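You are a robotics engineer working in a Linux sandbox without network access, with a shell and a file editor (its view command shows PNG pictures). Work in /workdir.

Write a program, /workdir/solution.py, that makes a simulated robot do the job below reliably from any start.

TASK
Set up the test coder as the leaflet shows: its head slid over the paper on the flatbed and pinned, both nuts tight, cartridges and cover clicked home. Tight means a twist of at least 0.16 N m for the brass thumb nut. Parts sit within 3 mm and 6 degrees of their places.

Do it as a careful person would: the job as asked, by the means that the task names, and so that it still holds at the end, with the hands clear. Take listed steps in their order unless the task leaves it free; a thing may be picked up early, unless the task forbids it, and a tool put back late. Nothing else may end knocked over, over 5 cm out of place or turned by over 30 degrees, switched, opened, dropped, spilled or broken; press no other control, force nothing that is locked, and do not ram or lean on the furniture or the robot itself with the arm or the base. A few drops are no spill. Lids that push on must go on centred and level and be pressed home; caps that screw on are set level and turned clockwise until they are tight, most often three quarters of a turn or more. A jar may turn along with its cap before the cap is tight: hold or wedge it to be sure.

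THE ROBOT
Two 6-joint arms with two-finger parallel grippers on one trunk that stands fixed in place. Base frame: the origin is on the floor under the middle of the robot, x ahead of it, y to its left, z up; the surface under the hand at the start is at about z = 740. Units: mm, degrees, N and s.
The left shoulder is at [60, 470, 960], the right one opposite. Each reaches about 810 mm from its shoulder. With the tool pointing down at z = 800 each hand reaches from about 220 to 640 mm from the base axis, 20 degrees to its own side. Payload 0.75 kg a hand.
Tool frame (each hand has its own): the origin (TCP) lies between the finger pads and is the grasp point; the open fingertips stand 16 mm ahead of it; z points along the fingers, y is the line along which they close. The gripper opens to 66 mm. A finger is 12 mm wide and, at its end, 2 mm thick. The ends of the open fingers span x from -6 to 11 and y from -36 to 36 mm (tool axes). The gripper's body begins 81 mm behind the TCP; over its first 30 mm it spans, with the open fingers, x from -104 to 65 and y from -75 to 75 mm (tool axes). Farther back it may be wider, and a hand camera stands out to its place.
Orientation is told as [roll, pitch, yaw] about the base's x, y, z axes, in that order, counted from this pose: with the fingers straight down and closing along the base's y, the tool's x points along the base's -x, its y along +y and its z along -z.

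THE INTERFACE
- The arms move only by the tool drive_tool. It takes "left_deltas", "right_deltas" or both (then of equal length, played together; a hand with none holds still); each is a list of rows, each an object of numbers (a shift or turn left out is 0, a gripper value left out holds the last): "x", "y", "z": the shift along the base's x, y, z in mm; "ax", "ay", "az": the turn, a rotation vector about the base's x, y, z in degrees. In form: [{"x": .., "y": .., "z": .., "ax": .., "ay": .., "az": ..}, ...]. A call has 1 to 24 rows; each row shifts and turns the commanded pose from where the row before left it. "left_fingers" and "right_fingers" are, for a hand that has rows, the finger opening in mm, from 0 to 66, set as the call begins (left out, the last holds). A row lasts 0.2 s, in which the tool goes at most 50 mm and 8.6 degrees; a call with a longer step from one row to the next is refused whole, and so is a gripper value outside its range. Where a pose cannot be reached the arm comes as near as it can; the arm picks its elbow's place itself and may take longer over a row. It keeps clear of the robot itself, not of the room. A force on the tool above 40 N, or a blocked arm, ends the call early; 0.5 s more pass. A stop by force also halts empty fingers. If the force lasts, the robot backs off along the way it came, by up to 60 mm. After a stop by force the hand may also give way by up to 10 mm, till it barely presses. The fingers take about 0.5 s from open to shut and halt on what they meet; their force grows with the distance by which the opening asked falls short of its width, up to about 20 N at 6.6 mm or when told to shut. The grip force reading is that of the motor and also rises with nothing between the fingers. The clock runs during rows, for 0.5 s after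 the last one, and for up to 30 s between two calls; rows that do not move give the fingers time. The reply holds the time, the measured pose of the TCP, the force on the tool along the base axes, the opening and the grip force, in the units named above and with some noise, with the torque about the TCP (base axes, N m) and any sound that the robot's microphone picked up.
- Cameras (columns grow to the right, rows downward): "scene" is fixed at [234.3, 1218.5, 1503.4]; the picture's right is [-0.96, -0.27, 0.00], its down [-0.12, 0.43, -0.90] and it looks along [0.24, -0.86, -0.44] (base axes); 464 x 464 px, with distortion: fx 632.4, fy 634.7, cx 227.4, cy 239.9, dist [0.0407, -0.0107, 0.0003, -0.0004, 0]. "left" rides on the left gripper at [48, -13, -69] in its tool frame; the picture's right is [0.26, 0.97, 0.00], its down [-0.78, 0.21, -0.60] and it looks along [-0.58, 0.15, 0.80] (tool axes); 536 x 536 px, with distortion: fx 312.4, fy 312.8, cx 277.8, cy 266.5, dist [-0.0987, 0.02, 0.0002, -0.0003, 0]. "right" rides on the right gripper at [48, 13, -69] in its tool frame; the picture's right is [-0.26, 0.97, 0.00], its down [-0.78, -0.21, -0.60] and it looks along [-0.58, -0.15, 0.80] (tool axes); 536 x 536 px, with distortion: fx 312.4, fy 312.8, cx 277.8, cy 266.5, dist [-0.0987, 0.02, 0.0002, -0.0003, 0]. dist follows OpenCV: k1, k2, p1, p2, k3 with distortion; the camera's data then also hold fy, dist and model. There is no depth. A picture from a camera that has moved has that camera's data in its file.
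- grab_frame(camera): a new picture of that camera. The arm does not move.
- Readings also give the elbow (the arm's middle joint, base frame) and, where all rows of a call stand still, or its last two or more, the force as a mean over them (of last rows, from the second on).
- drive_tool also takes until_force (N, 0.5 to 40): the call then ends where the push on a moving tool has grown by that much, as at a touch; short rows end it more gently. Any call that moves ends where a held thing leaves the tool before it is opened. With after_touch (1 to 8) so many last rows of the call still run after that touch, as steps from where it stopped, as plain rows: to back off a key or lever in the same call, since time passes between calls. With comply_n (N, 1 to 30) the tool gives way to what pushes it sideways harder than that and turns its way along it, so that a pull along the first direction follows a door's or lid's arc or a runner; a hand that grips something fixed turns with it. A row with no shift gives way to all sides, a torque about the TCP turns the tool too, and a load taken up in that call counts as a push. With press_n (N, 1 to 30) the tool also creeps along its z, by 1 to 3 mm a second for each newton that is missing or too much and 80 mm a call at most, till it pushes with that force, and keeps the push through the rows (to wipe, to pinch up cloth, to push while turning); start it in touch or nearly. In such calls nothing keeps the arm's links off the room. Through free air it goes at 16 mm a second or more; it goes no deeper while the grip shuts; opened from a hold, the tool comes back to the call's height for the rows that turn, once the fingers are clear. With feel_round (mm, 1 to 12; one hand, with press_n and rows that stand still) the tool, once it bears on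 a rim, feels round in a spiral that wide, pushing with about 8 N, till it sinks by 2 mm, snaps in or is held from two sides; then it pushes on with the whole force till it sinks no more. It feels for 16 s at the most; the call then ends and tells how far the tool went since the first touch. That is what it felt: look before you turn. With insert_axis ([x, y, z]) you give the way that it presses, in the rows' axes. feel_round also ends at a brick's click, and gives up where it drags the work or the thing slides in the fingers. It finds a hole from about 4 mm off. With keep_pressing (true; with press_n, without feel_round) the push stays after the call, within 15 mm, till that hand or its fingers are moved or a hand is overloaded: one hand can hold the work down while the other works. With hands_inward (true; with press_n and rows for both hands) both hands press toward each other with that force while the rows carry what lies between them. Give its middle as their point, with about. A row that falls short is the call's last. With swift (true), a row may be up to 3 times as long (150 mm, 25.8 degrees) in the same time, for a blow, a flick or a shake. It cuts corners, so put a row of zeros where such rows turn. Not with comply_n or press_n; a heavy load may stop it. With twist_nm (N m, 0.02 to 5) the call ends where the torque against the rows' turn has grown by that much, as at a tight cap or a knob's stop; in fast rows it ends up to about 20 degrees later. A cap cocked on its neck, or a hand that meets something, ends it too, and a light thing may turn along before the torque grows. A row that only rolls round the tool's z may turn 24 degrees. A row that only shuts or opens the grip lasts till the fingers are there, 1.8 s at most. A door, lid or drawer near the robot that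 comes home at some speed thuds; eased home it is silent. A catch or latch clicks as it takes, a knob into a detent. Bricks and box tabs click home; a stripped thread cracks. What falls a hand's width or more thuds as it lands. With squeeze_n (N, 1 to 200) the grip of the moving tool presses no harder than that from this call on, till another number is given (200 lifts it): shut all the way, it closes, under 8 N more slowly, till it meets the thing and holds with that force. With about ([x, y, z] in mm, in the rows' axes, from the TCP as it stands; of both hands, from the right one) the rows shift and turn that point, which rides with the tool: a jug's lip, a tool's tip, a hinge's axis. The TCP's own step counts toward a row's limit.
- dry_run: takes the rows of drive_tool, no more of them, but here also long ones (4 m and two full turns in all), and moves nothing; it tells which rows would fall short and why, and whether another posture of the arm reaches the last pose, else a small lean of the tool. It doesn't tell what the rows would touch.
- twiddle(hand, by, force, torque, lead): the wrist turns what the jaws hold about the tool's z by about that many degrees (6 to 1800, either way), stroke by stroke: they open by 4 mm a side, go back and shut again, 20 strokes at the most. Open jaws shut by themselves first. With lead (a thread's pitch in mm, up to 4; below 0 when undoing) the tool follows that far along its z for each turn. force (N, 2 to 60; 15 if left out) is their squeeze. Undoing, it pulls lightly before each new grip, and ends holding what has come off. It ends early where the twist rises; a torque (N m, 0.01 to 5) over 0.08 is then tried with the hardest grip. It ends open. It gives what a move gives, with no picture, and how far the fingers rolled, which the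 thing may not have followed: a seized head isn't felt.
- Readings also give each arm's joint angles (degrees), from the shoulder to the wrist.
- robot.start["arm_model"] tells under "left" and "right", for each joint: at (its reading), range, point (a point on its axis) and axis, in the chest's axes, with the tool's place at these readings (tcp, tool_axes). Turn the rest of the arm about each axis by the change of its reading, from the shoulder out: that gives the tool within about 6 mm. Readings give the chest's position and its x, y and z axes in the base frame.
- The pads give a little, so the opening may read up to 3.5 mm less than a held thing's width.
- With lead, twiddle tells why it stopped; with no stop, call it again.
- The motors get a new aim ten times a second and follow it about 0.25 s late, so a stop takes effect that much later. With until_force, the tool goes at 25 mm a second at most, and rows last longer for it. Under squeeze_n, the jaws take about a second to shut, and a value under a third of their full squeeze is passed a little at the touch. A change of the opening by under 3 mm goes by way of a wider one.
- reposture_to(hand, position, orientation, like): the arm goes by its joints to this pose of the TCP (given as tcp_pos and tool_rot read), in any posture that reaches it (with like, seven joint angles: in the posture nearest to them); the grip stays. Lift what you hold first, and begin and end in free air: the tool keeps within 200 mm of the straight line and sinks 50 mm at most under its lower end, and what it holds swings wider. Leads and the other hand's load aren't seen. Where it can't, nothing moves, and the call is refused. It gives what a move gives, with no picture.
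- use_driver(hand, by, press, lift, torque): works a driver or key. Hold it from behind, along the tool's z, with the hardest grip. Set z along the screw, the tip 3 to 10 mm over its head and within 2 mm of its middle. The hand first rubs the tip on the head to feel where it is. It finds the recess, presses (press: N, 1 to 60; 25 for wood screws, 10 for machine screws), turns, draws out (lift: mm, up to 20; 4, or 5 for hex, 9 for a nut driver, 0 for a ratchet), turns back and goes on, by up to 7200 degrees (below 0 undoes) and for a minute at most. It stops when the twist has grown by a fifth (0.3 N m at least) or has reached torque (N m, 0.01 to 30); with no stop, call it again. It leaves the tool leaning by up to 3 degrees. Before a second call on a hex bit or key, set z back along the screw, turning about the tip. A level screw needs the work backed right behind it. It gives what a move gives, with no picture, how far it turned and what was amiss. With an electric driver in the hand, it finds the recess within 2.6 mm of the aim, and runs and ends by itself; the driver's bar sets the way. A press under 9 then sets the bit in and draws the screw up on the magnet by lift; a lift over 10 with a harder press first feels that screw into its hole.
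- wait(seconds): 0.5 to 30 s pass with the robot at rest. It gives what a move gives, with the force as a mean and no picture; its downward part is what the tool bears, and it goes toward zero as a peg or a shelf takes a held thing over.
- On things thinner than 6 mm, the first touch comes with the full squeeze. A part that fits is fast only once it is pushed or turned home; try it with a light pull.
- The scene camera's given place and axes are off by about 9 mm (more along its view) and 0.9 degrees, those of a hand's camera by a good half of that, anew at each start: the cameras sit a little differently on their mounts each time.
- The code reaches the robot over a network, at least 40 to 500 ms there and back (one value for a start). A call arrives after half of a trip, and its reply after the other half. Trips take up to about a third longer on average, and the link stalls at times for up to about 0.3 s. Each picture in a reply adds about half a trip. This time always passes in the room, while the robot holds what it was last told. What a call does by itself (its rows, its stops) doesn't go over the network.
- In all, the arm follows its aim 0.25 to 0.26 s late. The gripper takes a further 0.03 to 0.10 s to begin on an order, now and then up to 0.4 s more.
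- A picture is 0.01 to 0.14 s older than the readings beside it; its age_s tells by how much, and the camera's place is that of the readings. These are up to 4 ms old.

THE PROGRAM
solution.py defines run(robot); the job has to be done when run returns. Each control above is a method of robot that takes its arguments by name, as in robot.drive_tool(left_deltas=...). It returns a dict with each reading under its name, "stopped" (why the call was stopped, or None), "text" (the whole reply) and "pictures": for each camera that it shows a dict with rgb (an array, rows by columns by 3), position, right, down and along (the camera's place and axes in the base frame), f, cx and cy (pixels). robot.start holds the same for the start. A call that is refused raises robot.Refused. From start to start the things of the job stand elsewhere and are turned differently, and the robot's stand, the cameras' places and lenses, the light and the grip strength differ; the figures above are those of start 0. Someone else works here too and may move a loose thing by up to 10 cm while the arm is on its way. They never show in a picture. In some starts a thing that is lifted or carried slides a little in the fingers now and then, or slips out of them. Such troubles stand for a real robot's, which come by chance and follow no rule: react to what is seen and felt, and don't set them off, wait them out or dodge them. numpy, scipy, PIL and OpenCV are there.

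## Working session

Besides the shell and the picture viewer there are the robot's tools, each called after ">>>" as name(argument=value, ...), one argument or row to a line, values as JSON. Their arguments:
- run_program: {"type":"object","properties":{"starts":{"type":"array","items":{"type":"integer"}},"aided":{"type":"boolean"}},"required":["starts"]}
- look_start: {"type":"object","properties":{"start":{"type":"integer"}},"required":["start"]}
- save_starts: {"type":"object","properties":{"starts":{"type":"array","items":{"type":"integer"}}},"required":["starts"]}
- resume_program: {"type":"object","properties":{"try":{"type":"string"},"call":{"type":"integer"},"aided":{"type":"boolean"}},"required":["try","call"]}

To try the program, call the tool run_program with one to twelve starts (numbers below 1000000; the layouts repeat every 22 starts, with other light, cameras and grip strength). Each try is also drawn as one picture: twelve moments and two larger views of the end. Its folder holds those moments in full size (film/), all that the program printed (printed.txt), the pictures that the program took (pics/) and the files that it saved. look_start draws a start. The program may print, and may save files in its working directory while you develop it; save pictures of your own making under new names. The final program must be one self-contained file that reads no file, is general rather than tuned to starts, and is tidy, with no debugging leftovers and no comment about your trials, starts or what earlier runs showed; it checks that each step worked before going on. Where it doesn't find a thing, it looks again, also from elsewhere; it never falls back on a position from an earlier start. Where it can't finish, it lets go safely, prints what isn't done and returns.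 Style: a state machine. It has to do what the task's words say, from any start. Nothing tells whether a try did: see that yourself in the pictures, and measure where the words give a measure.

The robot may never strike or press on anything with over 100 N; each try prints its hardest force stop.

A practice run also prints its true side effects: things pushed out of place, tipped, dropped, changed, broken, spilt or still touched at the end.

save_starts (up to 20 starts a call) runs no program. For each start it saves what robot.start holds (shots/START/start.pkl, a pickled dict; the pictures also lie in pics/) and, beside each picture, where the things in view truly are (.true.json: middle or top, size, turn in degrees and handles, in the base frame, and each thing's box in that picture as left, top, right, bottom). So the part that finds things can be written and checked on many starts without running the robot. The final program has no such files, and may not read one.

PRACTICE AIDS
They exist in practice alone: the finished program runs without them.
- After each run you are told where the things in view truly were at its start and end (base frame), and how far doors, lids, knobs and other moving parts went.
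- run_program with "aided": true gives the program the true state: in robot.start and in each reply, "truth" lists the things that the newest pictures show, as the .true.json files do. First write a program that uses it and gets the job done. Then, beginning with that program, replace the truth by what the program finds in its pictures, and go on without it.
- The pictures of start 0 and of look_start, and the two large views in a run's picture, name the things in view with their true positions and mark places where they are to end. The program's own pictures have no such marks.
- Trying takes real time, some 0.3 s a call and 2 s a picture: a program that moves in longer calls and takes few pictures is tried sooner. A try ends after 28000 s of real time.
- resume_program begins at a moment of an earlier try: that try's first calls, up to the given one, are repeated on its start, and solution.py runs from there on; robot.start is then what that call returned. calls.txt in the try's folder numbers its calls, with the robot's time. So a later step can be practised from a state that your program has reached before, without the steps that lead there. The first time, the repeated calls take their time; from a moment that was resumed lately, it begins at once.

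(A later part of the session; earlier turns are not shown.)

```bash
cd /workdir; cat src/p6_sight.py src/p7_parts.py src/p8_plan.py
```

```text
from p5_arm import *  # local
# ---------------------------------------------------------------------------------------------
# Finding the coder and the leaflet.
# ---------------------------------------------------------------------------------------------

TABLE_HEIGHT = 740.0


def grow(mask, pixels):
    return cv2.dilate(mask.astype(np.uint8), np.ones((2 * pixels + 1,) * 2, np.uint8)) > 0


def on_table(x, y, heading, z=0.0):
    return pose((x, y, z), turn((0, 0, heading)))


def placed(points, placings):
    """The points for each placing, a row of x, y and heading."""
    return points @ np.swapaxes(about(2, placings[:, 2]), 1, 2) + np.c_[placings[:, :2], 0 * placings[:, 2]][:, None]


def flatbed_guesses(view, count=5):
    """Likely poses of the coder in the robot's base frame: white paper on a grey bed on a warm table."""
    along = np.linspace(-95, 75, 7)
    round_bed = np.r_[grid(along, (-150, 250), [0]), grid([-135], np.linspace(-100, 200, 8), [0])]
    groups = ((grid(along, (-32, 0, 32), [BED]), (0.7, 0)), (grid(along, (-105, -72, 72, 105), [BED]), (-0.7, -0.5)),
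              (grid(along[:4], (140, 175, 205), [BED]), (-0.3, -0.5)), (round_bed, (0.2, 1)))
    tones = cv2.GaussianBlur(np.log(view.tones), (0, 0), 2)
    traits = np.dstack([tones.mean(2) / 0.3, (tones[:, :, 0] - tones[:, :, 2]) / 0.07])
    traits = np.clip(traits - np.percentile(traits[~view.blind], (25, 75), 0).mean(0), -1, 1) * ~view.blind[:, :, None]
    traits = cv2.copyMakeBorder(cv2.GaussianBlur(traits, (0, 0), 3)[1:-1, 1:-1], 1, 1, 1, 1, cv2.BORDER_CONSTANT)
    placings = grid(np.arange(250, 700, 14), np.arange(-450, 450, 12), np.arange(-30, 31, 7.5))
    merit = sum(view.sample(traits, view.project(placed(points + TABLE_HEIGHT * EZ, placings))).mean(1) @ signs
                for points, signs in groups)
    chosen = []
    for k in np.argsort(-merit)[:800]:
        if len(chosen) < count and all(np.linalg.norm((placings[k] - other) * (1, 1, 3)) > 40 for other in chosen):
            chosen.append(placings[k])
    return [on_table(*placing, TABLE_HEIGHT) for placing in chosen]


def fit_coder(view, coder, guess, others=(), search=False):
    """The pose at which the view shows the coder, given how far off the view's own pose may be."""
    frame = pose(view.eye)
    if not search:
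        return fit_shape([view], coder, guess, (8, 8, 8, 2, 2, 2), (8, 5, 3, 2), frame, others)
    trace = Trace(view, coder.at(guess), others)
    if len(trace.index) < 100:
        return Fit(guess, np.eye(6), 0.0, 0.0)
    angles = np.arange(-6, 6.1, 0.6)
    moves, _ = best_moves(trace, frame, grid([0], [0], [0], angles, angles, angles), 4, reach=50)
    fits = [fit_shape([view], coder, frame @ from_vector(move) @ inverse(frame) @ guess, (40, 40, 25, 5, 5, 5),
                      (14, 12, 9, 6, 4, 3, 2), frame, others, guess) for move in moves]
    return max(fits, key=lambda fit: fit.share)


# How dark the leaflet's print is, in squares of 30 mm.
LEAFLET_PRINT = np.array([[int(c) for c in row] for row in (
    "22133200000000", "13111120012211", "46534322322532", "11211211210011", "11110012211001",
    "24411003732561", "01112223333431", "11101441014320", "23414784029860", "34411341127650")], float).ravel()
LEAFLET_SLOPE = np.array([0.5, 0, 0.866])
LEAFLET = Shape().hull([(x, y, z) for y in (-212, 212) for x, z in ((-2, 0), (151, 267), (195, 0), (160, 267))])


def find_leaflet(views, coder):
    """The leaflet's pose, from how well its print matches the views, and that match (up to 1)."""
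    squares = grid(np.arange(285, 14, -30), np.arange(195, -196, -30))
    points = np.outer(squares[:, 0], LEAFLET_SLOPE) + np.outer(squares[:, 1], EY)
    images = []
    for view in views:
        free = np.pad(~(view.blind | grow(view.outline_mask(coder), 2))[1:-1, 1:-1], 1).astype(np.float32)
        grey = cv2.GaussianBlur(np.log(view.tones).mean(2) * free, (0, 0), 6)
        images.append(np.dstack([grey / np.maximum(cv2.GaussianBlur(free, (0, 0), 6), 1e-3), free]))

    def best_of(placings):
        merit, seen = np.zeros(len(placings)), np.zeros(len(placings))
        for view, image in zip(views, images):
            samples = view.sample(image, view.project(placed(points, placings)))
            w = samples[..., 1] > 0.9
            n = w.sum(1) + 1e-6
            a, b = (w * (v - ((w * v).sum(1) / n)[:, None]) for v in (-samples[..., 0], LEAFLET_PRINT))
            merit += n * (a * b).sum(1) / np.sqrt(((a * a).sum(1) + 0.002 * n) * (b * b).sum(1) + 1e-9)
            seen += n
        k = np.argmax(merit / np.sqrt(seen))
        return placings[k], merit[k] / max(seen[k], 40)

    rough, _ = best_of(grid(np.arange(140, 440, 14), np.arange(-300, 560, 12), np.arange(-30, 31, 7.5)))
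    fine, match = best_of(rough + grid(np.arange(-15, 16, 3), np.arange(-12, 13, 3), np.arange(-7.5, 8, 1.5)))
    return on_table(*fine), match
from p6_sight import *  # local
# ---------------------------------------------------------------------------------------------
# The loose parts. A part's frame has its origin under its middle and z up, as it ends.
# ---------------------------------------------------------------------------------------------

KEYS = {"green": (-0.65, 0.75, -0.1), "brass": (0.45, 0.35, -0.8), "yellow": (0.45, 0.35, -0.8),
        "orange": (0.75, -0.05, -0.7), "red": (0.8, -0.4, -0.4), "blue": (-0.6, -0.2, 0.8), "dark": (0, 0, 0)}


class Kind:
    """What is known of a sort of part.

    `grips` lists places to pinch it: the point, the closing axis and the width there. `twins` are
    the turns about its own axis that leave it looking the same, `stances` the ways it can rest.
    """

    def __init__(self, name, colour, shape, grips, twins, stances):
        self.name, self.colour, self.shape = name, colour, shape
        self.grips = [(np.array(point, float), axis, width) for point, axis, width in grips]
        self.twins = np.array(twins)
        self.is_round = len(twins) > 2
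        self.points = np.vstack(shape.corners)
        self.middle = (self.points.min(0) + self.points.max(0)) / 2
        self.height = self.points[:, 2].max()
        self.stances = [self.resting(turn(stance)) for stance in stances]

    def resting(self, R):
        middle = R @ self.middle
        return pose((-middle[0], -middle[1], -(self.points @ R.T)[:, 2].min()), R)


def guide_kind():
    s = Shape(2.0).box(-28, 28, -11, 11, 0, 16, key=KEYS["green"])
    s.hole(-16, 0, 3.4, 16).hole(16, 0, 3.4, 16)
    grips = [((0, 0, z), EY, 22) for z in (9, 11)] + [((0, 0, 9), EX, 56), ((0, 0, 8), EZ, 16)]
    return Kind("paper guide", "green", s, grips, [spin(0), spin(180)], [(0, 0, 0), (90, 0, 0)])


def nut_kind():
    s = Shape(1.5).cylinder(0, 0, 13, 0, 17, key=KEYS["brass"]).hole(0, 0, 3.3, 17)
    grips = [((0, 0, z), EY, 26) for z in (10, 12)]
    return Kind("thumb nut", "brass", s, grips, [spin(a) for a in range(0, 360, 15)], [(0, 0, 0), (90, 0, 0)])


def roller_kind():
    axle = shifted(ALONG_Y, (0, 0, 11))
    s = Shape(2.0).cylinder(0, 0, 11, -49, 49, frame=axle)
    s.cylinder(0, 0, 4, 49, 60.5, frame=axle, foot=0).cylinder(0, 0, 4, -60.5, -49, frame=axle, head=0)
    return Kind("roller", "dark", s, [((0, 0, 10), EX, 22)], [spin(0), spin(180)], [(0, 0, 0)])


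def pin_kind():
    s = Shape(1.5).cylinder(0, 0, 10, 27, 50, key=KEYS["orange"]).cylinder(0, 0, 4, 6, 27, foot=0, head=0)
    s.cylinder(0, 0, 2.5, 0, 6, weight=0)
    return Kind("lock pin", "orange", s, [((0, 0, 38), EY, 20)], [spin(a) for a in range(0, 360, 15)],
                [(0, 90, 0), (180, 0, 0)])


def eye_kind():
    s = Shape(1.5).cylinder(0, 0, 12, 22, 48, key=KEYS["yellow"]).cylinder(0, 0, 9, 0, 22, head=0, foot=0.3)
    return Kind("photo eye", "yellow", s, [((0, 0, 34), EY, 24)], [spin(a) for a in range(0, 360, 15)],
                [(0, 0, 0), (0, 90, 0), (180, 0, 0)])


def cartridge_kind(name, colour):
    s = Shape(2.0).box(-20, 20, -10, 10, 0, 60, key=KEYS[colour])
    grips = [((0, 0, z), axis, width) for z in (47, 54) for axis, width in ((EX, 40), (EY, 20))]
    return Kind(name + " cartridge", colour, s, grips, [spin(0), spin(180)], [(0, 0, 0), (90, 0, 0), (0, 90, 0)])


def cover_kind():
    profile = [(-24.4, 0), (24.4, 0), (24.4, 50), (-2, 50), (-24.4, 38)]
    s = Shape(2.0).prism(profile, -38.4, 38.4, frame=ALONG_Y)
    s.patch(rectangle(-33, 33, 24, 29), 24.4, BRIGHT, 1.5, frame=FACING_ROBOT)
    return Kind("cover", "dark", s, [((0, 0, z), EX, 49) for z in (24, 31)], [spin(0)],
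                [(0, 0, 0), (0, 90, 0), (0, -90, 0), (90, 0, 0), (-90, 0, 0), (180, 0, 0)])


GUIDE, NUT, ROLLER, PIN, EYE, COVER = guide_kind(), nut_kind(), roller_kind(), pin_kind(), eye_kind(), cover_kind()
BLACK, BLUE, RED = cartridge_kind("black", "dark"), cartridge_kind("blue", "blue"), cartridge_kind("red", "red")
STOCK = {GUIDE: 2, NUT: 2, ROLLER: 1, PIN: 1, BLACK: 1, BLUE: 1, RED: 1, COVER: 1, EYE: 1}


class Part:
    """A part that has been found. While a hand holds it, `pose` is in that hand's tool frame."""

    def __init__(self, kind, T):
        self.kind, self.pose = kind, T
        self.holder = None
        self.seat = None

    @property
    def shape(self):
        return self.kind.shape.at(self.pose)

    @property
    def middle(self):
        return apply(self.pose, self.kind.middle)


class Seat:
    """Where a part of some kind is to end, and how far above that it first meets the coder."""

    def __init__(self, kind, place, lead):
        self.kind, self.pose, self.lead = kind, pose(place), lead


GUIDE_SEATS = [Seat(GUIDE, ((STUD_X + DOWEL_X) / 2, y, BED), STUD_TOP - BED) for y in (STUD_Y, -STUD_Y)]
NUT_SEATS = [Seat(NUT, (STUD_X, y, BED + 16), STUD_TOP - BED - 16) for y in (STUD_Y, -STUD_Y)]
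ROLLER_SEAT = Seat(ROLLER, (FORK_X, 0, BED), FORK_TOP - BED - 7)
PIN_SEAT = Seat(PIN, (RAIL_X, 0, CARRIAGE_TOP - 27), 27)
BAY_SEATS = [Seat(kind, (HOLDER_X, y, BAY_FLOOR), HOLDER_TOP - BAY_FLOOR)
             for kind, y in ((BLACK, BAY_PITCH), (BLUE, 0), (RED, -BAY_PITCH))]
COVER_SEAT = Seat(COVER, (HOLDER_X, 0, HOLDER_TOP), BAY_FLOOR + 60 - HOLDER_TOP)
EYE_SEAT = Seat(EYE, (HOLDER_X, RING_Y, RING_TOP - 22), 22)
ROLLER_IN_RACK = pose((61.5, RACK_Y, 9))
from p7_parts import *  # local
# ---------------------------------------------------------------------------------------------
# The scene, free space and the choice of grasps.
# ---------------------------------------------------------------------------------------------

PINCH = np.array([2.5, 0.0, 10.0])
FINGER_ROOM, BODY_ROOM, ARM_ROOM, FAR = 1.5, 7.0, 50.0, 25.0


def hand_points(opening):
    """Points over the hand in its tool frame, and the room that each needs."""
    sections = np.array(FINGER_SECTIONS)[::-1]
    fingers = []
    for z in (16, 11, 5, -2, -10, -19, -28, -38, -48, -58):
        x0, x1, y0, y1 = (np.interp(z, sections[:, 0], sections[:, k]) for k in range(1, 5))
        ring = [(x, y) for x in np.linspace(x0, x1, 3 if z > -15 else 4) for y in (y0, y1)]
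        fingers += [(x, side * (opening / 2 + y), z) for x, y in ring for side in (1, -1)]
    body = []
    for box in HAND_BOXES:
        spans = np.reshape(box, (3, 2))
        points = grid(*(np.linspace(a, b, int((b - a) / 24) + 2) for a, b in spans))
        body += list(points[(points[:, :, None] == spans).any((1, 2))])
    return np.array(fingers + body), np.r_[[FINGER_ROOM] * len(fingers), [BODY_ROOM] * len(body)]


class Obstacles:
    """Convex solids on the table."""

    def __init__(self, shapes):
        self.solids = [planes for shape in shapes for planes in shape.solids]
        self.boxes = [(c.min(0), c.max(0)) for shape in shapes for c in shape.corners]

    def gaps(self, X, cap=FAR):
        """How far each point lies from the solids and the table, up to the cap."""
        flat = X.reshape(-1, 3)
        gaps = np.minimum(flat[:, 2], cap)
        x, y, z = flat.T.copy()
        low, high = flat.min(0) - cap, flat.max(0) + cap
        for planes, (a, b) in zip(self.solids, self.boxes):
            if (a < high).all() and (b > low).all():
                near = np.flatnonzero((z < b[2] + cap) & (x > a[0] - cap) & (x < b[0] + cap)
                                      & (y > a[1] - cap) & (y < b[1] + cap))
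                gaps[near] = np.minimum(gaps[near], (flat[near] @ planes[:, :3].T + planes[:, 3]).max(1))
        return gaps.reshape(X.shape[:-1])

    def room(self, arm, q, opening, load=None):
        """The least spare room round the arm at each of the joint vectors q."""
        points, needs = hand_points(opening)
        if load is not None:
            points, needs = np.vstack([points, load]), np.r_[needs, np.zeros(len(load))]
        chain = arm.calibration.chain(q)
        tools = arm.calibration.base @ chain.tool
        hand = self.gaps(points @ np.swapaxes(tools[:, :3, :3], 1, 2) + tools[:, None, :3, 3]) - needs
        forearm = apply(arm.calibration.base, np.linspace(chain.elbow, chain.wrist, 7, axis=1))
        return np.minimum(hand.min(1), self.gaps(forearm, ARM_ROOM + FAR).min(1) - ARM_ROOM)


class Scene:
    """What is known of the table, in the coder's frame."""

    def __init__(self):
        self.frame, self.head = coder_frame(), coder_head()
        self.head_y = HEAD_PARKED
        self.leaflet = None
        self.parts = []

    def coder(self):
        return self.frame + self.head.at(pose((0, self.head_y, 0)))

    def standing(self, but=None):
        """The shapes of all things on the table other than the coder."""
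        shapes = [part.shape for part in self.parts if part.holder is None and part is not but]
        return shapes + ([] if self.leaflet is None else [LEAFLET.at(self.leaflet)])

    def solids(self, but=None):
        return [planes for shape in self.standing(but) for planes in shape.solids]

    def obstacles(self, but=None):
        return Obstacles([self.coder()] + self.standing(but))


def within_range(q):
    with np.errstate(invalid="ignore"):
        return ((q > JOINT_LOW) & (q < JOINT_HIGH)).all(-1)


def strain(q):
    """A cost for postures near full stretch, a straight wrist or a joint's end."""
    return ((np.maximum(0, 48 - q[:, 2]) / 14) ** 2 + (np.maximum(0, 30 - q[:, 4]) / 10) ** 2
            + (np.maximum(0, q[:, 4] - 114) / 8) ** 2 + (np.maximum(0, np.abs(q[:, 5]) - 155) / 12) ** 2)


def raised(T, height):
    T = T.copy()
    T[..., 2, 3] += height
    return T


def posture_costs(arm, obstacles, tools, opening, lifts):
    """The cost of each tool pose, reached from straight above; infinite where it cannot be."""
    costs = np.full(len(tools), np.inf)
    lean = np.arccos(np.clip(-tools[:, 2, 2], -1, 1)) / RAD
    q = np.array([arm.calibration.joints(raised(tools, lift)) for lift in lifts])
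    index = np.flatnonzero(within_range(q).all(0) & (lean < 72) & (np.ptp(q[:, :, 3:], axis=0).max(1) < 60))
    room = np.full(len(index), FAR)
    for postures in q:
        if len(index):
            room = np.minimum(room, obstacles.room(arm, postures[index], opening))
            index, room = index[room > 0], room[room > 0]
    costs[index] = ((lean[index] / 30) ** 2 + np.max([strain(postures[index]) for postures in q], 0)
                    + 3 * np.exp(-room / 2))
    return costs


class Grasp:
    """A tool pose in a part's frame, with the part's width between the fingers."""

    def __init__(self, T, width, cost):
        self.pose, self.width, self.cost = T, width, cost
        self.wide, self.loose = min(OPEN, width + 18), min(OPEN, width + 10)


def grasps_of(kind):
    grasps = []
    for point, axis, width in kind.grips:
        down = -EZ if axis is not EZ else EY
        for lean, y in itertools.product(np.arange(-180, 180, 7.5), (axis, -axis)):
            z = turn(lean * axis) @ down
            R = np.c_[np.cross(y, z), y, z]
            grasps.append(Grasp(pose(point - R @ PINCH, R), width, 0.0))
    return grasps


def best_twins(arm, obstacles, kind, grasps, place, is_pick, lifts):
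    """For each grasp of a part at this place, the least cost and the part's pose that gives it."""
    places = place @ kind.twins
    tools = places @ np.array([grasp.pose for grasp in grasps])[:, None]
    openings = np.array([grasp.wide if is_pick else grasp.loose for grasp in grasps])
    costs = np.full(tools.shape[:2], np.inf)
    usable = (np.abs(tools[..., 2, 1]) < 0.14) & (tools[..., 2, 2] < -0.3)
    for opening in set(openings):
        chosen = usable & (openings == opening)[:, None]
        if chosen.any():
            costs[chosen] = posture_costs(arm, obstacles, tools[chosen], opening, lifts)
    return costs.min(1), places[costs.argmin(1)]
```

```bash
cd /workdir; cat solution.py; cat dev/recorder.py dev/logs.py dev/pfit.py dev/pmodel.py dev/pmodel2.py; cat tools/layouts.py tools/t_reach.py tools/sheet.py tools/zoom.py; ls runs/008_start2 runs/008_start2/* | head -80; ls shots; ls view | head -100
```

```text
import numpy as np, cv2, time, os, pickle
from scipy.spatial.transform import Rotation as Rot
R0=np.diag([-1.,1,-1])
def rmat(rpy): return Rot.from_euler('xyz',rpy,degrees=True).as_matrix()@R0
class Dev:
    def __init__(s,robot):
        s.r=robot; s.last=robot.start; s.log=[]
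    def pose(s,h): return np.array(s.last[h+'_tcp_pos']),rmat(s.last[h+'_tool_rot'])
    def drive(s,h,rows,**k):
        s.last=s.r.drive_tool(**{h+'_deltas':rows},**k); return s.last
    def go(s,h,p,rpy,step=40,astep=7,**k):
        p0,Ra=s.pose(h); d=np.array(p,float)-p0
        rv=Rot.from_matrix(rmat(rpy)@Ra.T).as_rotvec(degrees=True)
        n=int(max(1,np.ceil(np.linalg.norm(d)/step),np.ceil(np.linalg.norm(rv)/astep)))
        row=dict(zip(['x','y','z','ax','ay','az'],[float(v)/n for v in [*d,*rv]]))
        while n>0:
            m=min(n,24); s.drive(h,[row]*m,**k); n-=m
        print('go',h,p,rpy,'->',s.last[h+'_tcp_pos'],s.last[h+'_tool_rot'],s.last[h+'_contact_force'],s.last['stopped'],s.last['time_s'],list(s.last.get('pictures',{})))
    def snap(s,c):
        r=s.r.grab_frame(camera=c); return r
import numpy as np
from scipy.spatial.transform import Rotation as Rot
R0=np.diag([-1.,1,-1])
def rmat(rpy): return Rot.from_euler('xyz',rpy,degrees=True).as_matrix()@R0
def Rz(a): c,s=np.cos(a),np.sin(a); return np.array([[c,-s,0],[s,c,0],[0,0,1]])
def Ry(a): c,s=np.cos(a),np.sin(a); return np.array([[c,0,s],[0,1,0],[-s,0,c]])
L1,L2,L3,B=305.9,300.0,200.0,np.radians(11.27)
def fk(q,h,P=None):
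    L1_,L2_,L3_,B_=P if P is not None else (L1,L2,L3,B)
    s=1 if h=='right' else -1
    q=np.radians(q); S=np.array([60,-470*s,960.])
    A=Rz(s*q[0]); E=S+A@Ry(q[1]+B_)@[0,0,L1_]
    F=A@Ry(q[1]+q[2]); W=E+F[:,2]*L2_
    R=F@Rz(s*q[3])@Ry(q[4])@Rz(s*q[5])
    return W+R[:,2]*L3_,R
def ik(p,R,h):
    s=1 if h=='right' else -1
    w=p-R[:,2]*L3-[60,-470*s,960.]
    a=np.arctan2(w[1],w[0]); r=np.hypot(w[0],w[1]); d=np.linalg.norm(w)
    t=np.arctan2(r,w[2])
    u=t-np.arccos((L1*L1+d*d-L2*L2)/(2*L1*d)); f=t+np.arccos((L2*L2+d*d-L1*L1)/(2*L2*d))
    M=(Rz(a)@Ry(f)).T@R
    q5=np.arctan2(M[1,2],M[0,2]); q6=np.arccos(M[2,2]); q7=np.arctan2(M[2,1],-M[2,0])
    return np.degrees([s*a,u-B,f-u+B,s*q5,q6,s*q7])
# ---- development wrapper (not part of the final program) ----
import pickle, time, traceback
class Recorder:
    def __init__(s,robot):
        s._r=robot; s.start=robot.start; s.Refused=robot.Refused; s.log=[('start',{},s._strip(robot.start),0)]; s.notes=[]; s.t0=time.time()
    def _strip(s,r):
        r=dict(r); r['pictures']={c:{k:v for k,v in p.items() if k!='rgb'} for c,p in r.get('pictures',{}).items()}; return r
    def __getattr__(s,name):
        def call(**k):
            r=getattr(s._r,name)(**k); s.log.append((name,k,s._strip(r),time.time()-s.t0)); return r
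        return call
    def save(s): pickle.dump((s.log,s.notes),open('log.pkl','wb'))
def run(robot):
    rb=Recorder(robot)
    try: main(rb)
    finally: rb.save()
def main(rb):
    H=[t for t in rb.start['truth'] if t['name']=='coder head'][0]['centre']
    M=np.array([H[0]-74,H[1]-147,740.]); rb.notes.append(('M',M))
    rng=np.random.default_rng(int(H[0]+H[1]+1000))
    aim={h:(np.array(rb.start[h+'_tcp_pos']),rmat(rb.start[h+'_tool_rot'])) for h in('left','right')}
    def goq(h,q,**k):
        q0=ik(*aim[h],h); n=1
        while True:
            Ps=[fk(q0+(q-q0)*i/n,h) for i in range(1,n+1)]; prev=aim[h]; rows=[]
            for p,R in Ps:
                rows.append(np.r_[p-prev[0],Rot.from_matrix(R@prev[1].T).as_rotvec(degrees=True)]); prev=(p,R)
            rows=np.array(rows)
            if np.linalg.norm(rows[:,:3],axis=1).max()<45 and np.linalg.norm(rows[:,3:],axis=1).max()<8: break
            n+=1
        rows=[dict(zip(['x','y','z','ax','ay','az'],map(float,r))) for r in rows]+[{}]
        for i in range(0,len(rows),24): r=rb.drive_tool(**{h+'_deltas':rows[i:i+24]},**k)
        aim[h]=Ps[-1]; rb.notes.append((len(rb.log),h,q,q0))
    park={'left':np.array([0,-15,100,0,95,0.]),'right':np.array([0,-15,100,0,95,0.])}
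    for h in('left','right'):
        for w in (44,22,0):
            rb.drive_tool(**{h+'_deltas':[{}]*3,h+'_fingers':w}); rb.grab_frame(camera=h)
        goq(h,park[h],**{h+'_fingers':66})
    for h in('left','right'):
        k=0; qp=park[h]
        while k<14:
            p=M+[rng.uniform(-140,40),rng.uniform(-170,230),rng.uniform(130,200)]
            t=rng.uniform(0,35); a=rng.uniform(0,2*np.pi)
            R=Rot.from_rotvec([t*np.cos(a),t*np.sin(a),0],degrees=True).as_matrix()@rmat([0,0,rng.uniform(-150,150)])
            with np.errstate(all='ignore'): q=ik(p,R,h)
            if not np.isfinite(q).all() or q[2]<32 or not 20<q[4]<118 or abs(q[5])>160 or abs(q[3])>80: continue
            c=p+R@[48,0,-69]; d=R@[-.45,0,.89]; g=c+d*(760-c[2])/d[2]-M
            if d[2]>-.55 or not(-70<g[0]<90 and -90<g[1]<130): continue
            if min(fk(qp+(q-qp)*s,h)[0][2] for s in np.linspace(0,1,12))<868 or max(fk(qp+(q-qp)*s,h)[0][0] for s in np.linspace(0,1,12))>M[0]+60: continue
            goq(h,q); rb.grab_frame(camera=h); k+=1; qp=q
            if k%4==0:
                for s in (1,-1):
                    goq(h,q+s*np.array([2,3,2,3,3,3])); goq(h,q); rb.grab_frame(camera=h)
        goq(h,np.r_[qp[0],park[h][1:]]); goq(h,park[h])
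# ---- development wrapper (not part of the final program) ----
import pickle, time, traceback
class Recorder:
    def __init__(s,robot):
        s._r=robot; s.start=robot.start; s.Refused=robot.Refused; s.log=[('start',{},s._strip(robot.start),0)]; s.notes=[]; s.t0=time.time()
    def _strip(s,r):
        r=dict(r); r['pictures']={c:{k:v for k,v in p.items() if k!='rgb'} for c,p in r.get('pictures',{}).items()}; return r
    def __getattr__(s,name):
        def call(**k):
            r=getattr(s._r,name)(**k); s.log.append((name,k,s._strip(r),time.time()-s.t0)); return r
        return call
    def save(s): pickle.dump((s.log,s.notes),open('log.pkl','wb'))
import pickle,glob,cv2,numpy as np,os
def load(run):
    log,notes=pickle.load(open(f'/workdir/runs/{run}/log.pkl','rb'))
    files={c:sorted(f for f in glob.glob(f'/workdir/runs/{run}/pics/*_{c}.png')) for c in('left','right','scene')}
    for name,k,r,t in log:
        for c,p in r.get('pictures',{}).items():
            p['file']=files[c].pop(0) if files[c] else None
    return log,notes
def pic(p):
    p=dict(p); p['rgb']=cv2.imread(p['file'])[:,:,::-1].copy(); return p
from pmodel import *
def param_fit(groups,model,P,free,psig,reaches=(4,3,2,2),verbose=True):
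    """groups: dict(views=[(view,arg)],T,prior,frame,spread[,others]); model(p,arg)->Shape with a fixed number of edge points"""
    P=dict(P); Pp=dict(P); n=len(free)
    for reach in reaches:
        cache={}
        def shapes(arg):
            if arg not in cache:
                s=model(P,arg); D=[(model({**P,k:P[k]+.05},arg).edges[:,:3]-s.edges[:,:3])/.05 for k in free]
                cache[arg]=(s,np.stack(D,1))
            return cache[arg]
        data=[]
        for g in groups:
            fr=g['frame']; off=to_vector(inverse(fr)@g['T']@inverse(g['prior'])@fr); A=[];B=[];G=[];W=[]
            for v,arg in g['views']:
                s,D=shapes(arg); t=Trace(v,s.at(g['T']),g.get('others',()))
                if not len(t.index): continue
                gap,tr=t.search(reach); S=t.slopes(pose(apply(fr,off[:3]),fr[:3,:3])); sw=t.slopes(np.eye(4))[:,:3]
                A.append(S);B.append(np.einsum('nkj,nj->nk',D[t.index]@g['T'][:3,:3].T,sw));G.append(gap);W.append(tr*t.weight)
            data.append((g,off,np.vstack(A),np.vstack(B),np.concatenate(G),np.concatenate(W)))
        dp=np.zeros(n); steps=[np.zeros(6) for _ in data]
        for width in np.geomspace(reach,max(.6,reach/4),5):
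            H=np.diag(1/np.square([psig.get(k,3) for k in free]).astype(float)); b=-H@np.array([P[k]-Pp[k] for k in free]); keep=[]
            for (g,off,A,B,G,W),st in zip(data,steps):
                w=W/(1+((G-A@st-B@dp)/width)**2)**2/4; K=np.diag(1/np.square(np.array(g['spread'],float)))
                Haa=np.linalg.inv(A.T@(A*w[:,None])+K); Hab=A.T@(B*w[:,None]); ba=A.T@(w*G)-K@off
                H=H+B.T@(B*w[:,None])-Hab.T@Haa@Hab; b=b+B.T@(w*G)-Hab.T@Haa@ba; keep.append((Haa,Hab,ba))
            dp=np.linalg.solve(H,b); steps=[Haa@(ba-Hab@dp) for Haa,Hab,ba in keep]
        sh=[]
        for (g,off,A,B,G,W),st in zip(data,steps):
            g['off']=to_vector(displaced(from_vector(off),st)); g['T']=g['frame']@from_vector(g['off'])@inverse(g['frame'])@g['prior']
            r=G-A@st-B@dp; g['rms']=np.sqrt((W*np.minimum(r*r,4)).sum()/W.sum()); sh.append(g['rms'])
        for k,d in zip(free,dp): P[k]+=d
        if verbose: print(reach,'rms',np.round(np.mean(sh),3),'max step',np.abs(dp).max().round(2))
    sd=np.sqrt(np.diag(np.linalg.inv(H)))
    if verbose: print(' '.join(f'{k}={P[k]:.2f}({s:.2f})' for k,s in zip(free,sd)))
    return P
# parametrised machine model for offline measuring; machine frame: origin on the table under the paper's middle line
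import sys; sys.path.insert(0,'/workdir/src')
from p2_vision import *
P0=dict(zb=22.9,cx0=93.1,cx1=133.1,cy=145.2,cw=31.9,cz=121.7,hx=113.5,hr=4.7,cb=45,ct=8,hx0=11.2,hx1=57.5,hw=38.3,hz=67.7,hzb=29,bw=10.5,bl=20.5,bp=24,rx=33.7,ry=57.4,rz=64,rr=13.5,ri=9.5,rzb=50,nw=19.6,nz=63.9,
 px0=100,px1=128,pl0=217.2,pl1=227.6,pr0=-127,pr1=-116.8,pz=115.3,dx0=-110.4,dx1=93.2,dy0=-121.8,dy1=223.1,lw=43.1,lx0=-110.8,lp=51.9,ll=45.6,pw=49,ppx=-113.4,sx=-54.9,dx=-23.1,sy=61.2,sz=46,dz=34,sr=3,
 rhz=110.5,rlz=80,rlx0=103,rlx1=125,kx0=103.1,kx1=139.4,ky0=-325.2,ky1=-175.3,kz=13.2,kx=121.6,ksy=-210.9,kly=-291,ksr=4.7,klr=9.5,kpx=40.8,kpz=3,bx0=-115,bx1=135,by0=-128,by1=229,bz=22,
 fx=-92,fw=14,fg=5,fy0=52,fy1=60,fz=44,mw=9,mz0=50,mz1=64,mx=0)
LABEL=(-0.3,-0.1,0.95); PAPER=(0.7,0.6,-0.3)
FRONT=np.array([[0,0,-1,0],[-1,0,0,0],[0,1,0,0],[0,0,0,1.]])
class S(Shape):
    counts=None
def machine(p,fixed=None):
    g=type('g',(),p); s=Shape(4.0)
    if fixed is not None:
        it=iter(fixed.get('n',[])); rec=[]; have='n' in fixed
        def line(a,b,fa,fb,out,key,outline,crease,frame):
            n=next(it) if have else max(1,int(np.linalg.norm(np.subtract(b,a))/4+.5)); rec.append(n)
            s.step=np.linalg.norm(np.subtract(b,a))/n; Shape.line(s,a,b,fa,fb,out,key,outline,crease,frame); s.step=4.0
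        s.line=line
    s.box(g.bx0,g.bx1,g.by0,g.by1,0,g.bz,weight=0.2,crease=0,foot=1)
    s.patch(rectangle(g.dx0,g.dx1,g.pw,g.dy1),g.zb,weight=0.6,sides=(0,1,2)[0:3])
    s.patch(rectangle(g.dx0,g.dx1,g.dy0,-g.pw),g.zb,weight=0.6,sides=(0,1,3))
    s.patch(rectangle(g.ppx,130,-g.pw,g.pw),g.zb,PAPER,1,sides=(0,2))
    for i in range(5): s.patch(rectangle(g.lx0+i*g.lp,g.lx0+i*g.lp+g.ll,-g.lw,g.lw),g.zb,LABEL,1.2,sides=(0,1,2,3) if i<4 else (3,))
    for k in(1,-1):
        s.cylinder(g.sx,k*g.sy,g.sr,g.zb,g.sz,weight=.5,crease=0,foot=0,head=0); s.cylinder(g.dx,k*g.sy,g.sr,g.zb,g.dz,weight=.5,crease=0,foot=0,head=0)
    s.box(g.px0,g.px1,g.pl0,g.pl1,g.bz,g.pz,weight=.6,crease=.2,foot=0); s.box(g.px0,g.px1,g.pr0,g.pr1,g.bz,g.pz,weight=.6,crease=.2,foot=0)
    s.box(g.rlx0,g.rlx1,g.pr1-3,g.pl0+3,g.rlz,g.rhz); s.hole(g.hx,0,g.hr,g.rhz)
    s.box(g.kx0,g.kx1,g.ky0,g.ky1,g.kpz,g.kz,foot=0); s.hole(g.kx,g.ksy,g.ksr,g.kz); s.hole(g.kx,g.kly,g.klr,g.kz)
    s.patch(rectangle(g.kpx,g.kx0,g.ky0,g.ky1),g.kpz,DARK,.5,sides=(0,2,3))
    y=g.cy
    s.box(g.cx0,g.cx1,y-g.cw,y+g.cw,g.cz-g.ct,g.cz,foot=0); s.hole(g.hx,y,g.hr,g.cz); s.box(g.cx0,g.cx0+8,y-g.cw,y+g.cw,g.cb,g.cz-g.ct,head=0,weight=.6,crease=.3)
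    s.box(g.hx1-2,g.cx0+2,y-g.nw,y+g.nw,g.nz-16,g.nz,weight=.5,crease=.3,foot=0)
    s.box(g.hx0,g.hx1,y-g.hw,y+g.hw,g.hzb,g.hz,foot=.4)
    xm=(g.hx0+g.hx1)/2
    for k in(-1,0,1):
        s.patch(rectangle(xm-g.bl,xm+g.bl,y+k*g.bp-g.bw,y+k*g.bp+g.bw),g.hz,DARK,1)
    s.cylinder(g.rx,y+g.ry,g.rr,g.rzb,g.rz,weight=.6,crease=.4,foot=.3); s.hole(g.rx,y+g.ry,g.ri,g.rz,.8)
    if fixed is not None: fixed['n']=rec
    return s
def draw(view,shape,others=(),s=1.85,gamma=.75,search=None,img=None,col=(0,255,0)):
    im=img if img is not None else cv2.resize((255*(view.rgb[:,:,::-1]/255.)**gamma).astype(np.uint8),None,fx=s,fy=s,interpolation=cv2.INTER_CUBIC)
    t=Trace(view,shape,others)
    if len(t.index)==0: return im
    g,tr=t.search(2)
    for p,a,b in zip(t.pixels,g,tr):
        q=np.round(((p+.5)*s-.5)*16).astype(int); cv2.circle(im,tuple(q),14,col if b>0 and abs(a)<1.2 else (0,0,255),-1,cv2.LINE_AA,4)
    return im
def loadview(f):
    import json
    p=json.load(open(f.replace('.png','.json'))); p['rgb']=cv2.imread(f)[:,:,::-1]; return View(p)
import os; os.environ['OPENBLAS_NUM_THREADS']='1'
from pmodel import *
P1=dict(P0); P1.update(fx=-96.9,fw=10.8,fg=4.8,fc=3,fcz=39.7,fy0=53,fy1=60.2,fz=43.5,ey0=61.5,ey1=64.6,ez=38,mw=9.5,mz0=49,mz1=64,mi=2,
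  ox=152,oz=43,orr=21,ow=48.7,qx0=131.8,qy0=53.5,qy1=57.5,qz=52,gx=62,gw=11.5,gg=4.5,gy0=53,gy1=60.5,gz=21,ky=-250,sz=45,dz=33,cb=46)
SIDE=np.array([[1,0,0,0],[0,0,-1,0],[0,1,0,0],[0,0,0,1.]])   # outline in x,z; extruded along -y
def counted(fixed,step=4.0):
    s=Shape(step)
    if fixed is not None:
        it=iter(fixed.get('n',[])); rec=[]; have='n' in fixed
        def line(a,b,fa,fb,out,key,outline,crease,frame):
            n=next(it) if have else max(1,int(np.linalg.norm(np.subtract(b,a))/step+.5)); rec.append(n)
            s.step=max(1e-6,np.linalg.norm(np.subtract(b,a)))/n; Shape.line(s,a,b,fa,fb,out,key,outline,crease,frame); s.step=step
        s.line=line; s.rec=rec
    return s
def done(s,fixed):
    if fixed is not None: fixed['n']=s.rec; del s.line
    return s
def machine2(p,fixed=None):
    g=type('g',(),p); s=counted(fixed)
    s.box(g.bx0,g.bx1,g.by0,g.by1,0,g.bz,weight=0.2,crease=0,foot=1,head=0)
    s.patch(rectangle(g.dx0,g.dx1,g.pw,g.dy1),g.zb,weight=0.6,sides=(1,2,3))
    s.patch(rectangle(g.dx0,g.dx1,g.dy0,-g.pw),g.zb,weight=0.6,sides=(0,1,3))
    s.patch(rectangle(g.ppx,130,-g.pw,g.pw),g.zb,PAPER,1,sides=(0,2))
    for i in range(5): s.patch(rectangle(g.lx0+i*g.lp,g.lx0+i*g.lp+g.ll,-g.lw,g.lw),g.zb,LABEL,1.2,sides=(0,1,2,3) if i<4 else (3,))
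    for k in(1,-1):
        s.cylinder(g.sx,k*g.sy,g.sr,g.zb,g.sz,weight=.5,crease=0,foot=1,head=0); s.cylinder(g.dx,k*g.sy,g.sr,g.zb,g.dz,weight=.5,crease=0,foot=1,head=0)
        for j in (1,-1):
            o=np.array([(g.fg,g.zb),(g.fw,g.zb),(g.fw,g.fz),(g.fg+g.fc,g.fz),(g.fg,g.fcz)])*(j,1)+(g.fx,0)
            s.prism(o[::j],*sorted((k*g.fy0,k*g.fy1)),frame=SIDE,crease=.3)
        s.box(g.fx-g.fw,g.fx+g.fw,*sorted((k*g.ey0,k*g.ey1)),g.zb,g.ez,crease=.3)
        s.box(g.qx0,g.qx0+40,*sorted((k*g.qy0,k*g.qy1)),g.bz,g.qz,weight=0)
        for j in (1,-1): s.box(*sorted((g.gx+j*g.gg,g.gx+j*g.gw)),*sorted((g.ky+k*g.gy0,g.ky+k*g.gy1)),g.kpz,g.gz,weight=.6,crease=.4,foot=0)
    s.cylinder(g.ox,g.oz,g.orr,-g.ow,g.ow,frame=SIDE,weight=0)
    s.cylinder(g.gx,20,11,-g.ky-49,-g.ky+49,frame=SIDE,weight=0)
    s.box(g.px0,g.px1,g.pl0,g.pl1,g.bz,g.pz,weight=.6,crease=.2,foot=0); s.box(g.px0,g.px1,g.pr0,g.pr1,g.bz,g.pz,weight=.6,crease=.2,foot=0)
    s.box(g.rlx0,g.rlx1,g.pr1-3,g.pl0+3,g.rlz,g.rhz); s.hole(g.hx,0,g.hr,g.rhz)
    s.box(g.kx0,g.kx1,g.ky0,g.ky1,g.kpz,g.kz,foot=0); s.hole(g.kx,g.ksy,g.ksr,g.kz); s.hole(g.kx,g.kly,g.klr,g.kz)
    s.patch(rectangle(g.kpx,g.kx0,g.ky0,g.ky1),g.kpz,DARK,.5,sides=(0,2,3))
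    y=g.cy
    s.box(g.cx0,g.cx1,y-g.cw,y+g.cw,g.cz-g.ct,g.cz,foot=0); s.hole(g.hx,y,g.hr,g.cz); s.box(g.cx0,g.cx0+8,y-g.cw,y+g.cw,g.cb,g.cz-g.ct,head=0,weight=.6,crease=.3)
    s.box(g.hx1-2,g.cx0+2,y-g.nw,y+g.nw,g.nz-16,g.nz,weight=.5,crease=.3,foot=0)
    s.box(g.hx0,g.hx1,y-g.hw,y+g.hw,g.hzb,g.hz,foot=.4)
    xm=(g.hx0+g.hx1)/2
    for k in(-1,0,1):
        s.patch(rectangle(xm-g.bl,xm+g.bl,y+k*g.bp-g.bw,y+k*g.bp+g.bw),g.hz,DARK,1)
        s.patch(rectangle(-y-k*g.bp-g.mw,-y-k*g.bp+g.mw,g.mz0,g.mz1),-g.hx0,BRIGHT,.6,frame=FRONT)
    s.cylinder(g.rx,y+g.ry,g.rr,g.rzb,g.rz,weight=.6,crease=.4,foot=.3); s.hole(g.rx,y+g.ry,g.ri,g.rz,.8)
    return done(s,fixed)
import json,glob,numpy as np
def things(s):
    T=[]
    for c in ['scene','left','right']:
        for t in json.load(open(f'/workdir/shots/{s}/pics/000_{c}.true.json'))['things']:
            if not any(u['name']==t['name'] and u['centre']==t['centre'] for u in T): T.append(t)
    return T
if __name__=='__main__':
  for s in range(24):
    T=things(s)
    print(s,end=': ')
    for t in sorted(T,key=lambda t:t['name']):
        n={'paper guide':'G','hold-down roller':'R','lock pin':'P','photo eye':'E','brass thumb nut':'N','print cartridge':'C','head cover':'V','coder head':'H'}.get(t['name'],t['name'])
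        c=t['centre']
        print(f"{n}({c[0]:.0f},{c[1]:.0f}",end='')
        if n=='H': print(f",{t['axis'][:2]})",end=' ')
        elif n in 'NE': print(')',end=' ')
        else: print(f",{t['yaw']:.0f}°"+(f",t{t['tilt']}" if n in 'RP' or t['tilt'] else '')+")",end=' ')
    print()
import os; os.environ['OPENBLAS_NUM_THREADS']='1'
import sys,pickle,time; sys.path.insert(0,'/workdir/src'); sys.path.insert(0,'/workdir/tools')
from p8_plan import *
from layouts import things
np.set_printoptions(precision=1,suppress=True,linewidth=200)
LF=[(285,337,-7.5),(243,307,-18),(285,283,6),(249,380,-4.5),(288,313,-6),(294,313,-10.5),(321,307,0),(303,390,-9),(237,294,6),(312,277,-6),(315,284,-3),(252,377,4.5),(276,397,-19.5),(273,360,-18),(243,386,-1.5),(186,390,1.5),(243,404,6),(276,353,-16.5),(267,360,-9),(255,263,0),(195,297,-1.5),(255,374,1.5)]
class FA:
    def __init__(s,name,M):
        s.name=name; s.side=1 if name=='right' else -1; s.calibration=Calibration(s.side,MOUNTS[name]); s.calibration.place_base(pose(-M))
def from_truth(t,M):
    k={'paper guide':GUIDE,'hold-down roller':ROLLER,'lock pin':PIN,'photo eye':EYE,'brass thumb nut':NUT,'print cartridge':BLUE,'head cover':COVER}.get(t['name'])
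    if k is None: return None
    c=np.array(t['centre'])-M
    if k is ROLLER: return Part(k,ROLLER_IN_RACK)
    return Part(k,on_table(c[0],c[1],t['yaw']+90)@k.stances[0])
def layout(s):
    T=things(s); H=[t for t in T if t['name']=='coder head'][0]['centre']; M=np.array([H[0]-74,H[1]-147,740.])
    sc=Scene(); sc.leaflet=on_table(*LF[s%22]); sc.parts=[p for p in (from_truth(t,M) for t in T) if p]
    return sc,[FA(h,M) for h in('left','right')],M
if __name__=='__main__':
  G={k:grasps_of(k) for k in STOCK}
  for s in range(22):
    sc,arms,M=layout(s); t=time.time(); out=''
    for p in sc.parts:
        sc.head_y=HEAD_PARKED if p.kind in(GUIDE,NUT,ROLLER) else 0
        ob=sc.obstacles(p); best=min(best_twins(a,ob,p.kind,G[p.kind],p.pose,True,(0,20,45))[0].min() for a in arms)
        if best>3: out+=f' {p.kind.name}{p.middle[:2]}={best:.1f}'
    sc.parts=[]; o2=''
    for seat in GUIDE_SEATS+NUT_SEATS+[ROLLER_SEAT,PIN_SEAT]+BAY_SEATS+[COVER_SEAT,EYE_SEAT]:
        sc.head_y=HEAD_PARKED if seat.kind in(GUIDE,NUT,ROLLER) else 0
        o2+='%.1f '%min(best_twins(a,sc.obstacles(),seat.kind,G[seat.kind],seat.pose,False,(0,20,45))[0].min() for a in arms); sc.parts.append(Part(seat.kind,seat.pose))
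    print(s,M[:2],o2,out,round(time.time()-t,1))
import sys,pickle,numpy as np,cv2
def sheet(ims,cols,out,scale=1.0,labels=None):
    ims=[cv2.resize(i,None,fx=scale,fy=scale,interpolation=cv2.INTER_AREA if scale<1 else cv2.INTER_CUBIC) for i in ims]
    h=max(i.shape[0] for i in ims); w=max(i.shape[1] for i in ims)
    rows=(len(ims)+cols-1)//cols
    S=np.zeros((rows*h,cols*w,3),np.uint8)
    for k,i in enumerate(ims):
        y,x=(k//cols)*h,(k%cols)*w
        S[y:y+i.shape[0],x:x+i.shape[1]]=i
        if labels: cv2.putText(S,str(labels[k]),(x+4,y+16),0,0.55,(255,0,255),2)
    cv2.imwrite(out,S[:,:,::-1])
import sys,cv2,numpy as np
def zoom(f,s=2.0,box=None,gain=1.0,gamma=0.75):
    im=cv2.imread(f)[::-1,::-1] if isinstance(f,str) else f
    im=(255*np.clip(im*gain/255.,0,1)**gamma).astype(np.uint8)
    x0,y0,x1,y1=box or (0,0,im.shape[1],im.shape[0])
    o=cv2.resize(im[y0:y1,x0:x1],None,fx=s,fy=s,interpolation=cv2.INTER_CUBIC)
    st=50 if s<3 else 20
    for x in range((x0+st-1)//st*st,x1,st):
        X=int((x-x0+.5)*s); cv2.putText(o,str(x),(X-10,10),0,0.4,(255,0,255),1)
        for y in range((y0+st-1)//st*st,y1,st):
            Y=int((y-y0+.5)*s); cv2.drawMarker(o,(X,Y),(255,0,255),0,5,1)
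    for y in range((y0+st-1)//st*st,y1,st): cv2.putText(o,str(y),(0,int((y-y0+.5)*s)+4),0,0.4,(255,0,255),1)
    return o
if __name__=='__main__':
    cv2.imwrite('/workdir/view/a.png',np.hstack([zoom(f,1.85) for f in sys.argv[1:]]))
runs/008_start2/calls.txt
runs/008_start2/film.png
runs/008_start2/log.pkl
runs/008_start2/printed.txt
runs/008_start2/solution.py

runs/008_start2:
calls.txt
film
film.png
log.pkl
pics
printed.txt
solution.py

runs/008_start2/film:
00_0s.png
01_15s.png
02_28s.png
03_41s.png
04_53s.png
05_65s.png
06_80s.png
07_91s.png
08_104s.png
09_120s.png
10_136s.png
11_149s.png

runs/008_start2/pics:
000_left.json
000_left.png
000_right.json
000_right.png
000_scene.json
000_scene.png
002_left.json
002_left.png
004_left.json
004_left.png
006_left.json
006_left.png
010_right.json
010_right.png
012_right.json
012_right.png
014_right.json
014_right.png
018_left.json
018_left.png
021_left.json
021_left.png
023_left.json
023_left.png
026_left.json
026_left.png
029_left.json
029_left.png
033_left.json
033_left.png
035_left.json
035_left.png
038_left.json
038_left.png
040_left.json
040_left.png
042_left.json
042_left.png
046_left.json
046_left.png
049_left.json
049_left.png
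052_left.json
052_left.png
054_left.json
054_left.png
057_left.json
057_left.png
059_left.json
059_left.png
0
1
10
11
12
13
14
15
16
17
18
19
2
20
21
22
23
3
4
5
6
7
8
9
a.png
all_left.png
all_right.png
all_scene.png
b.png
c.png
left.png
right.png
```

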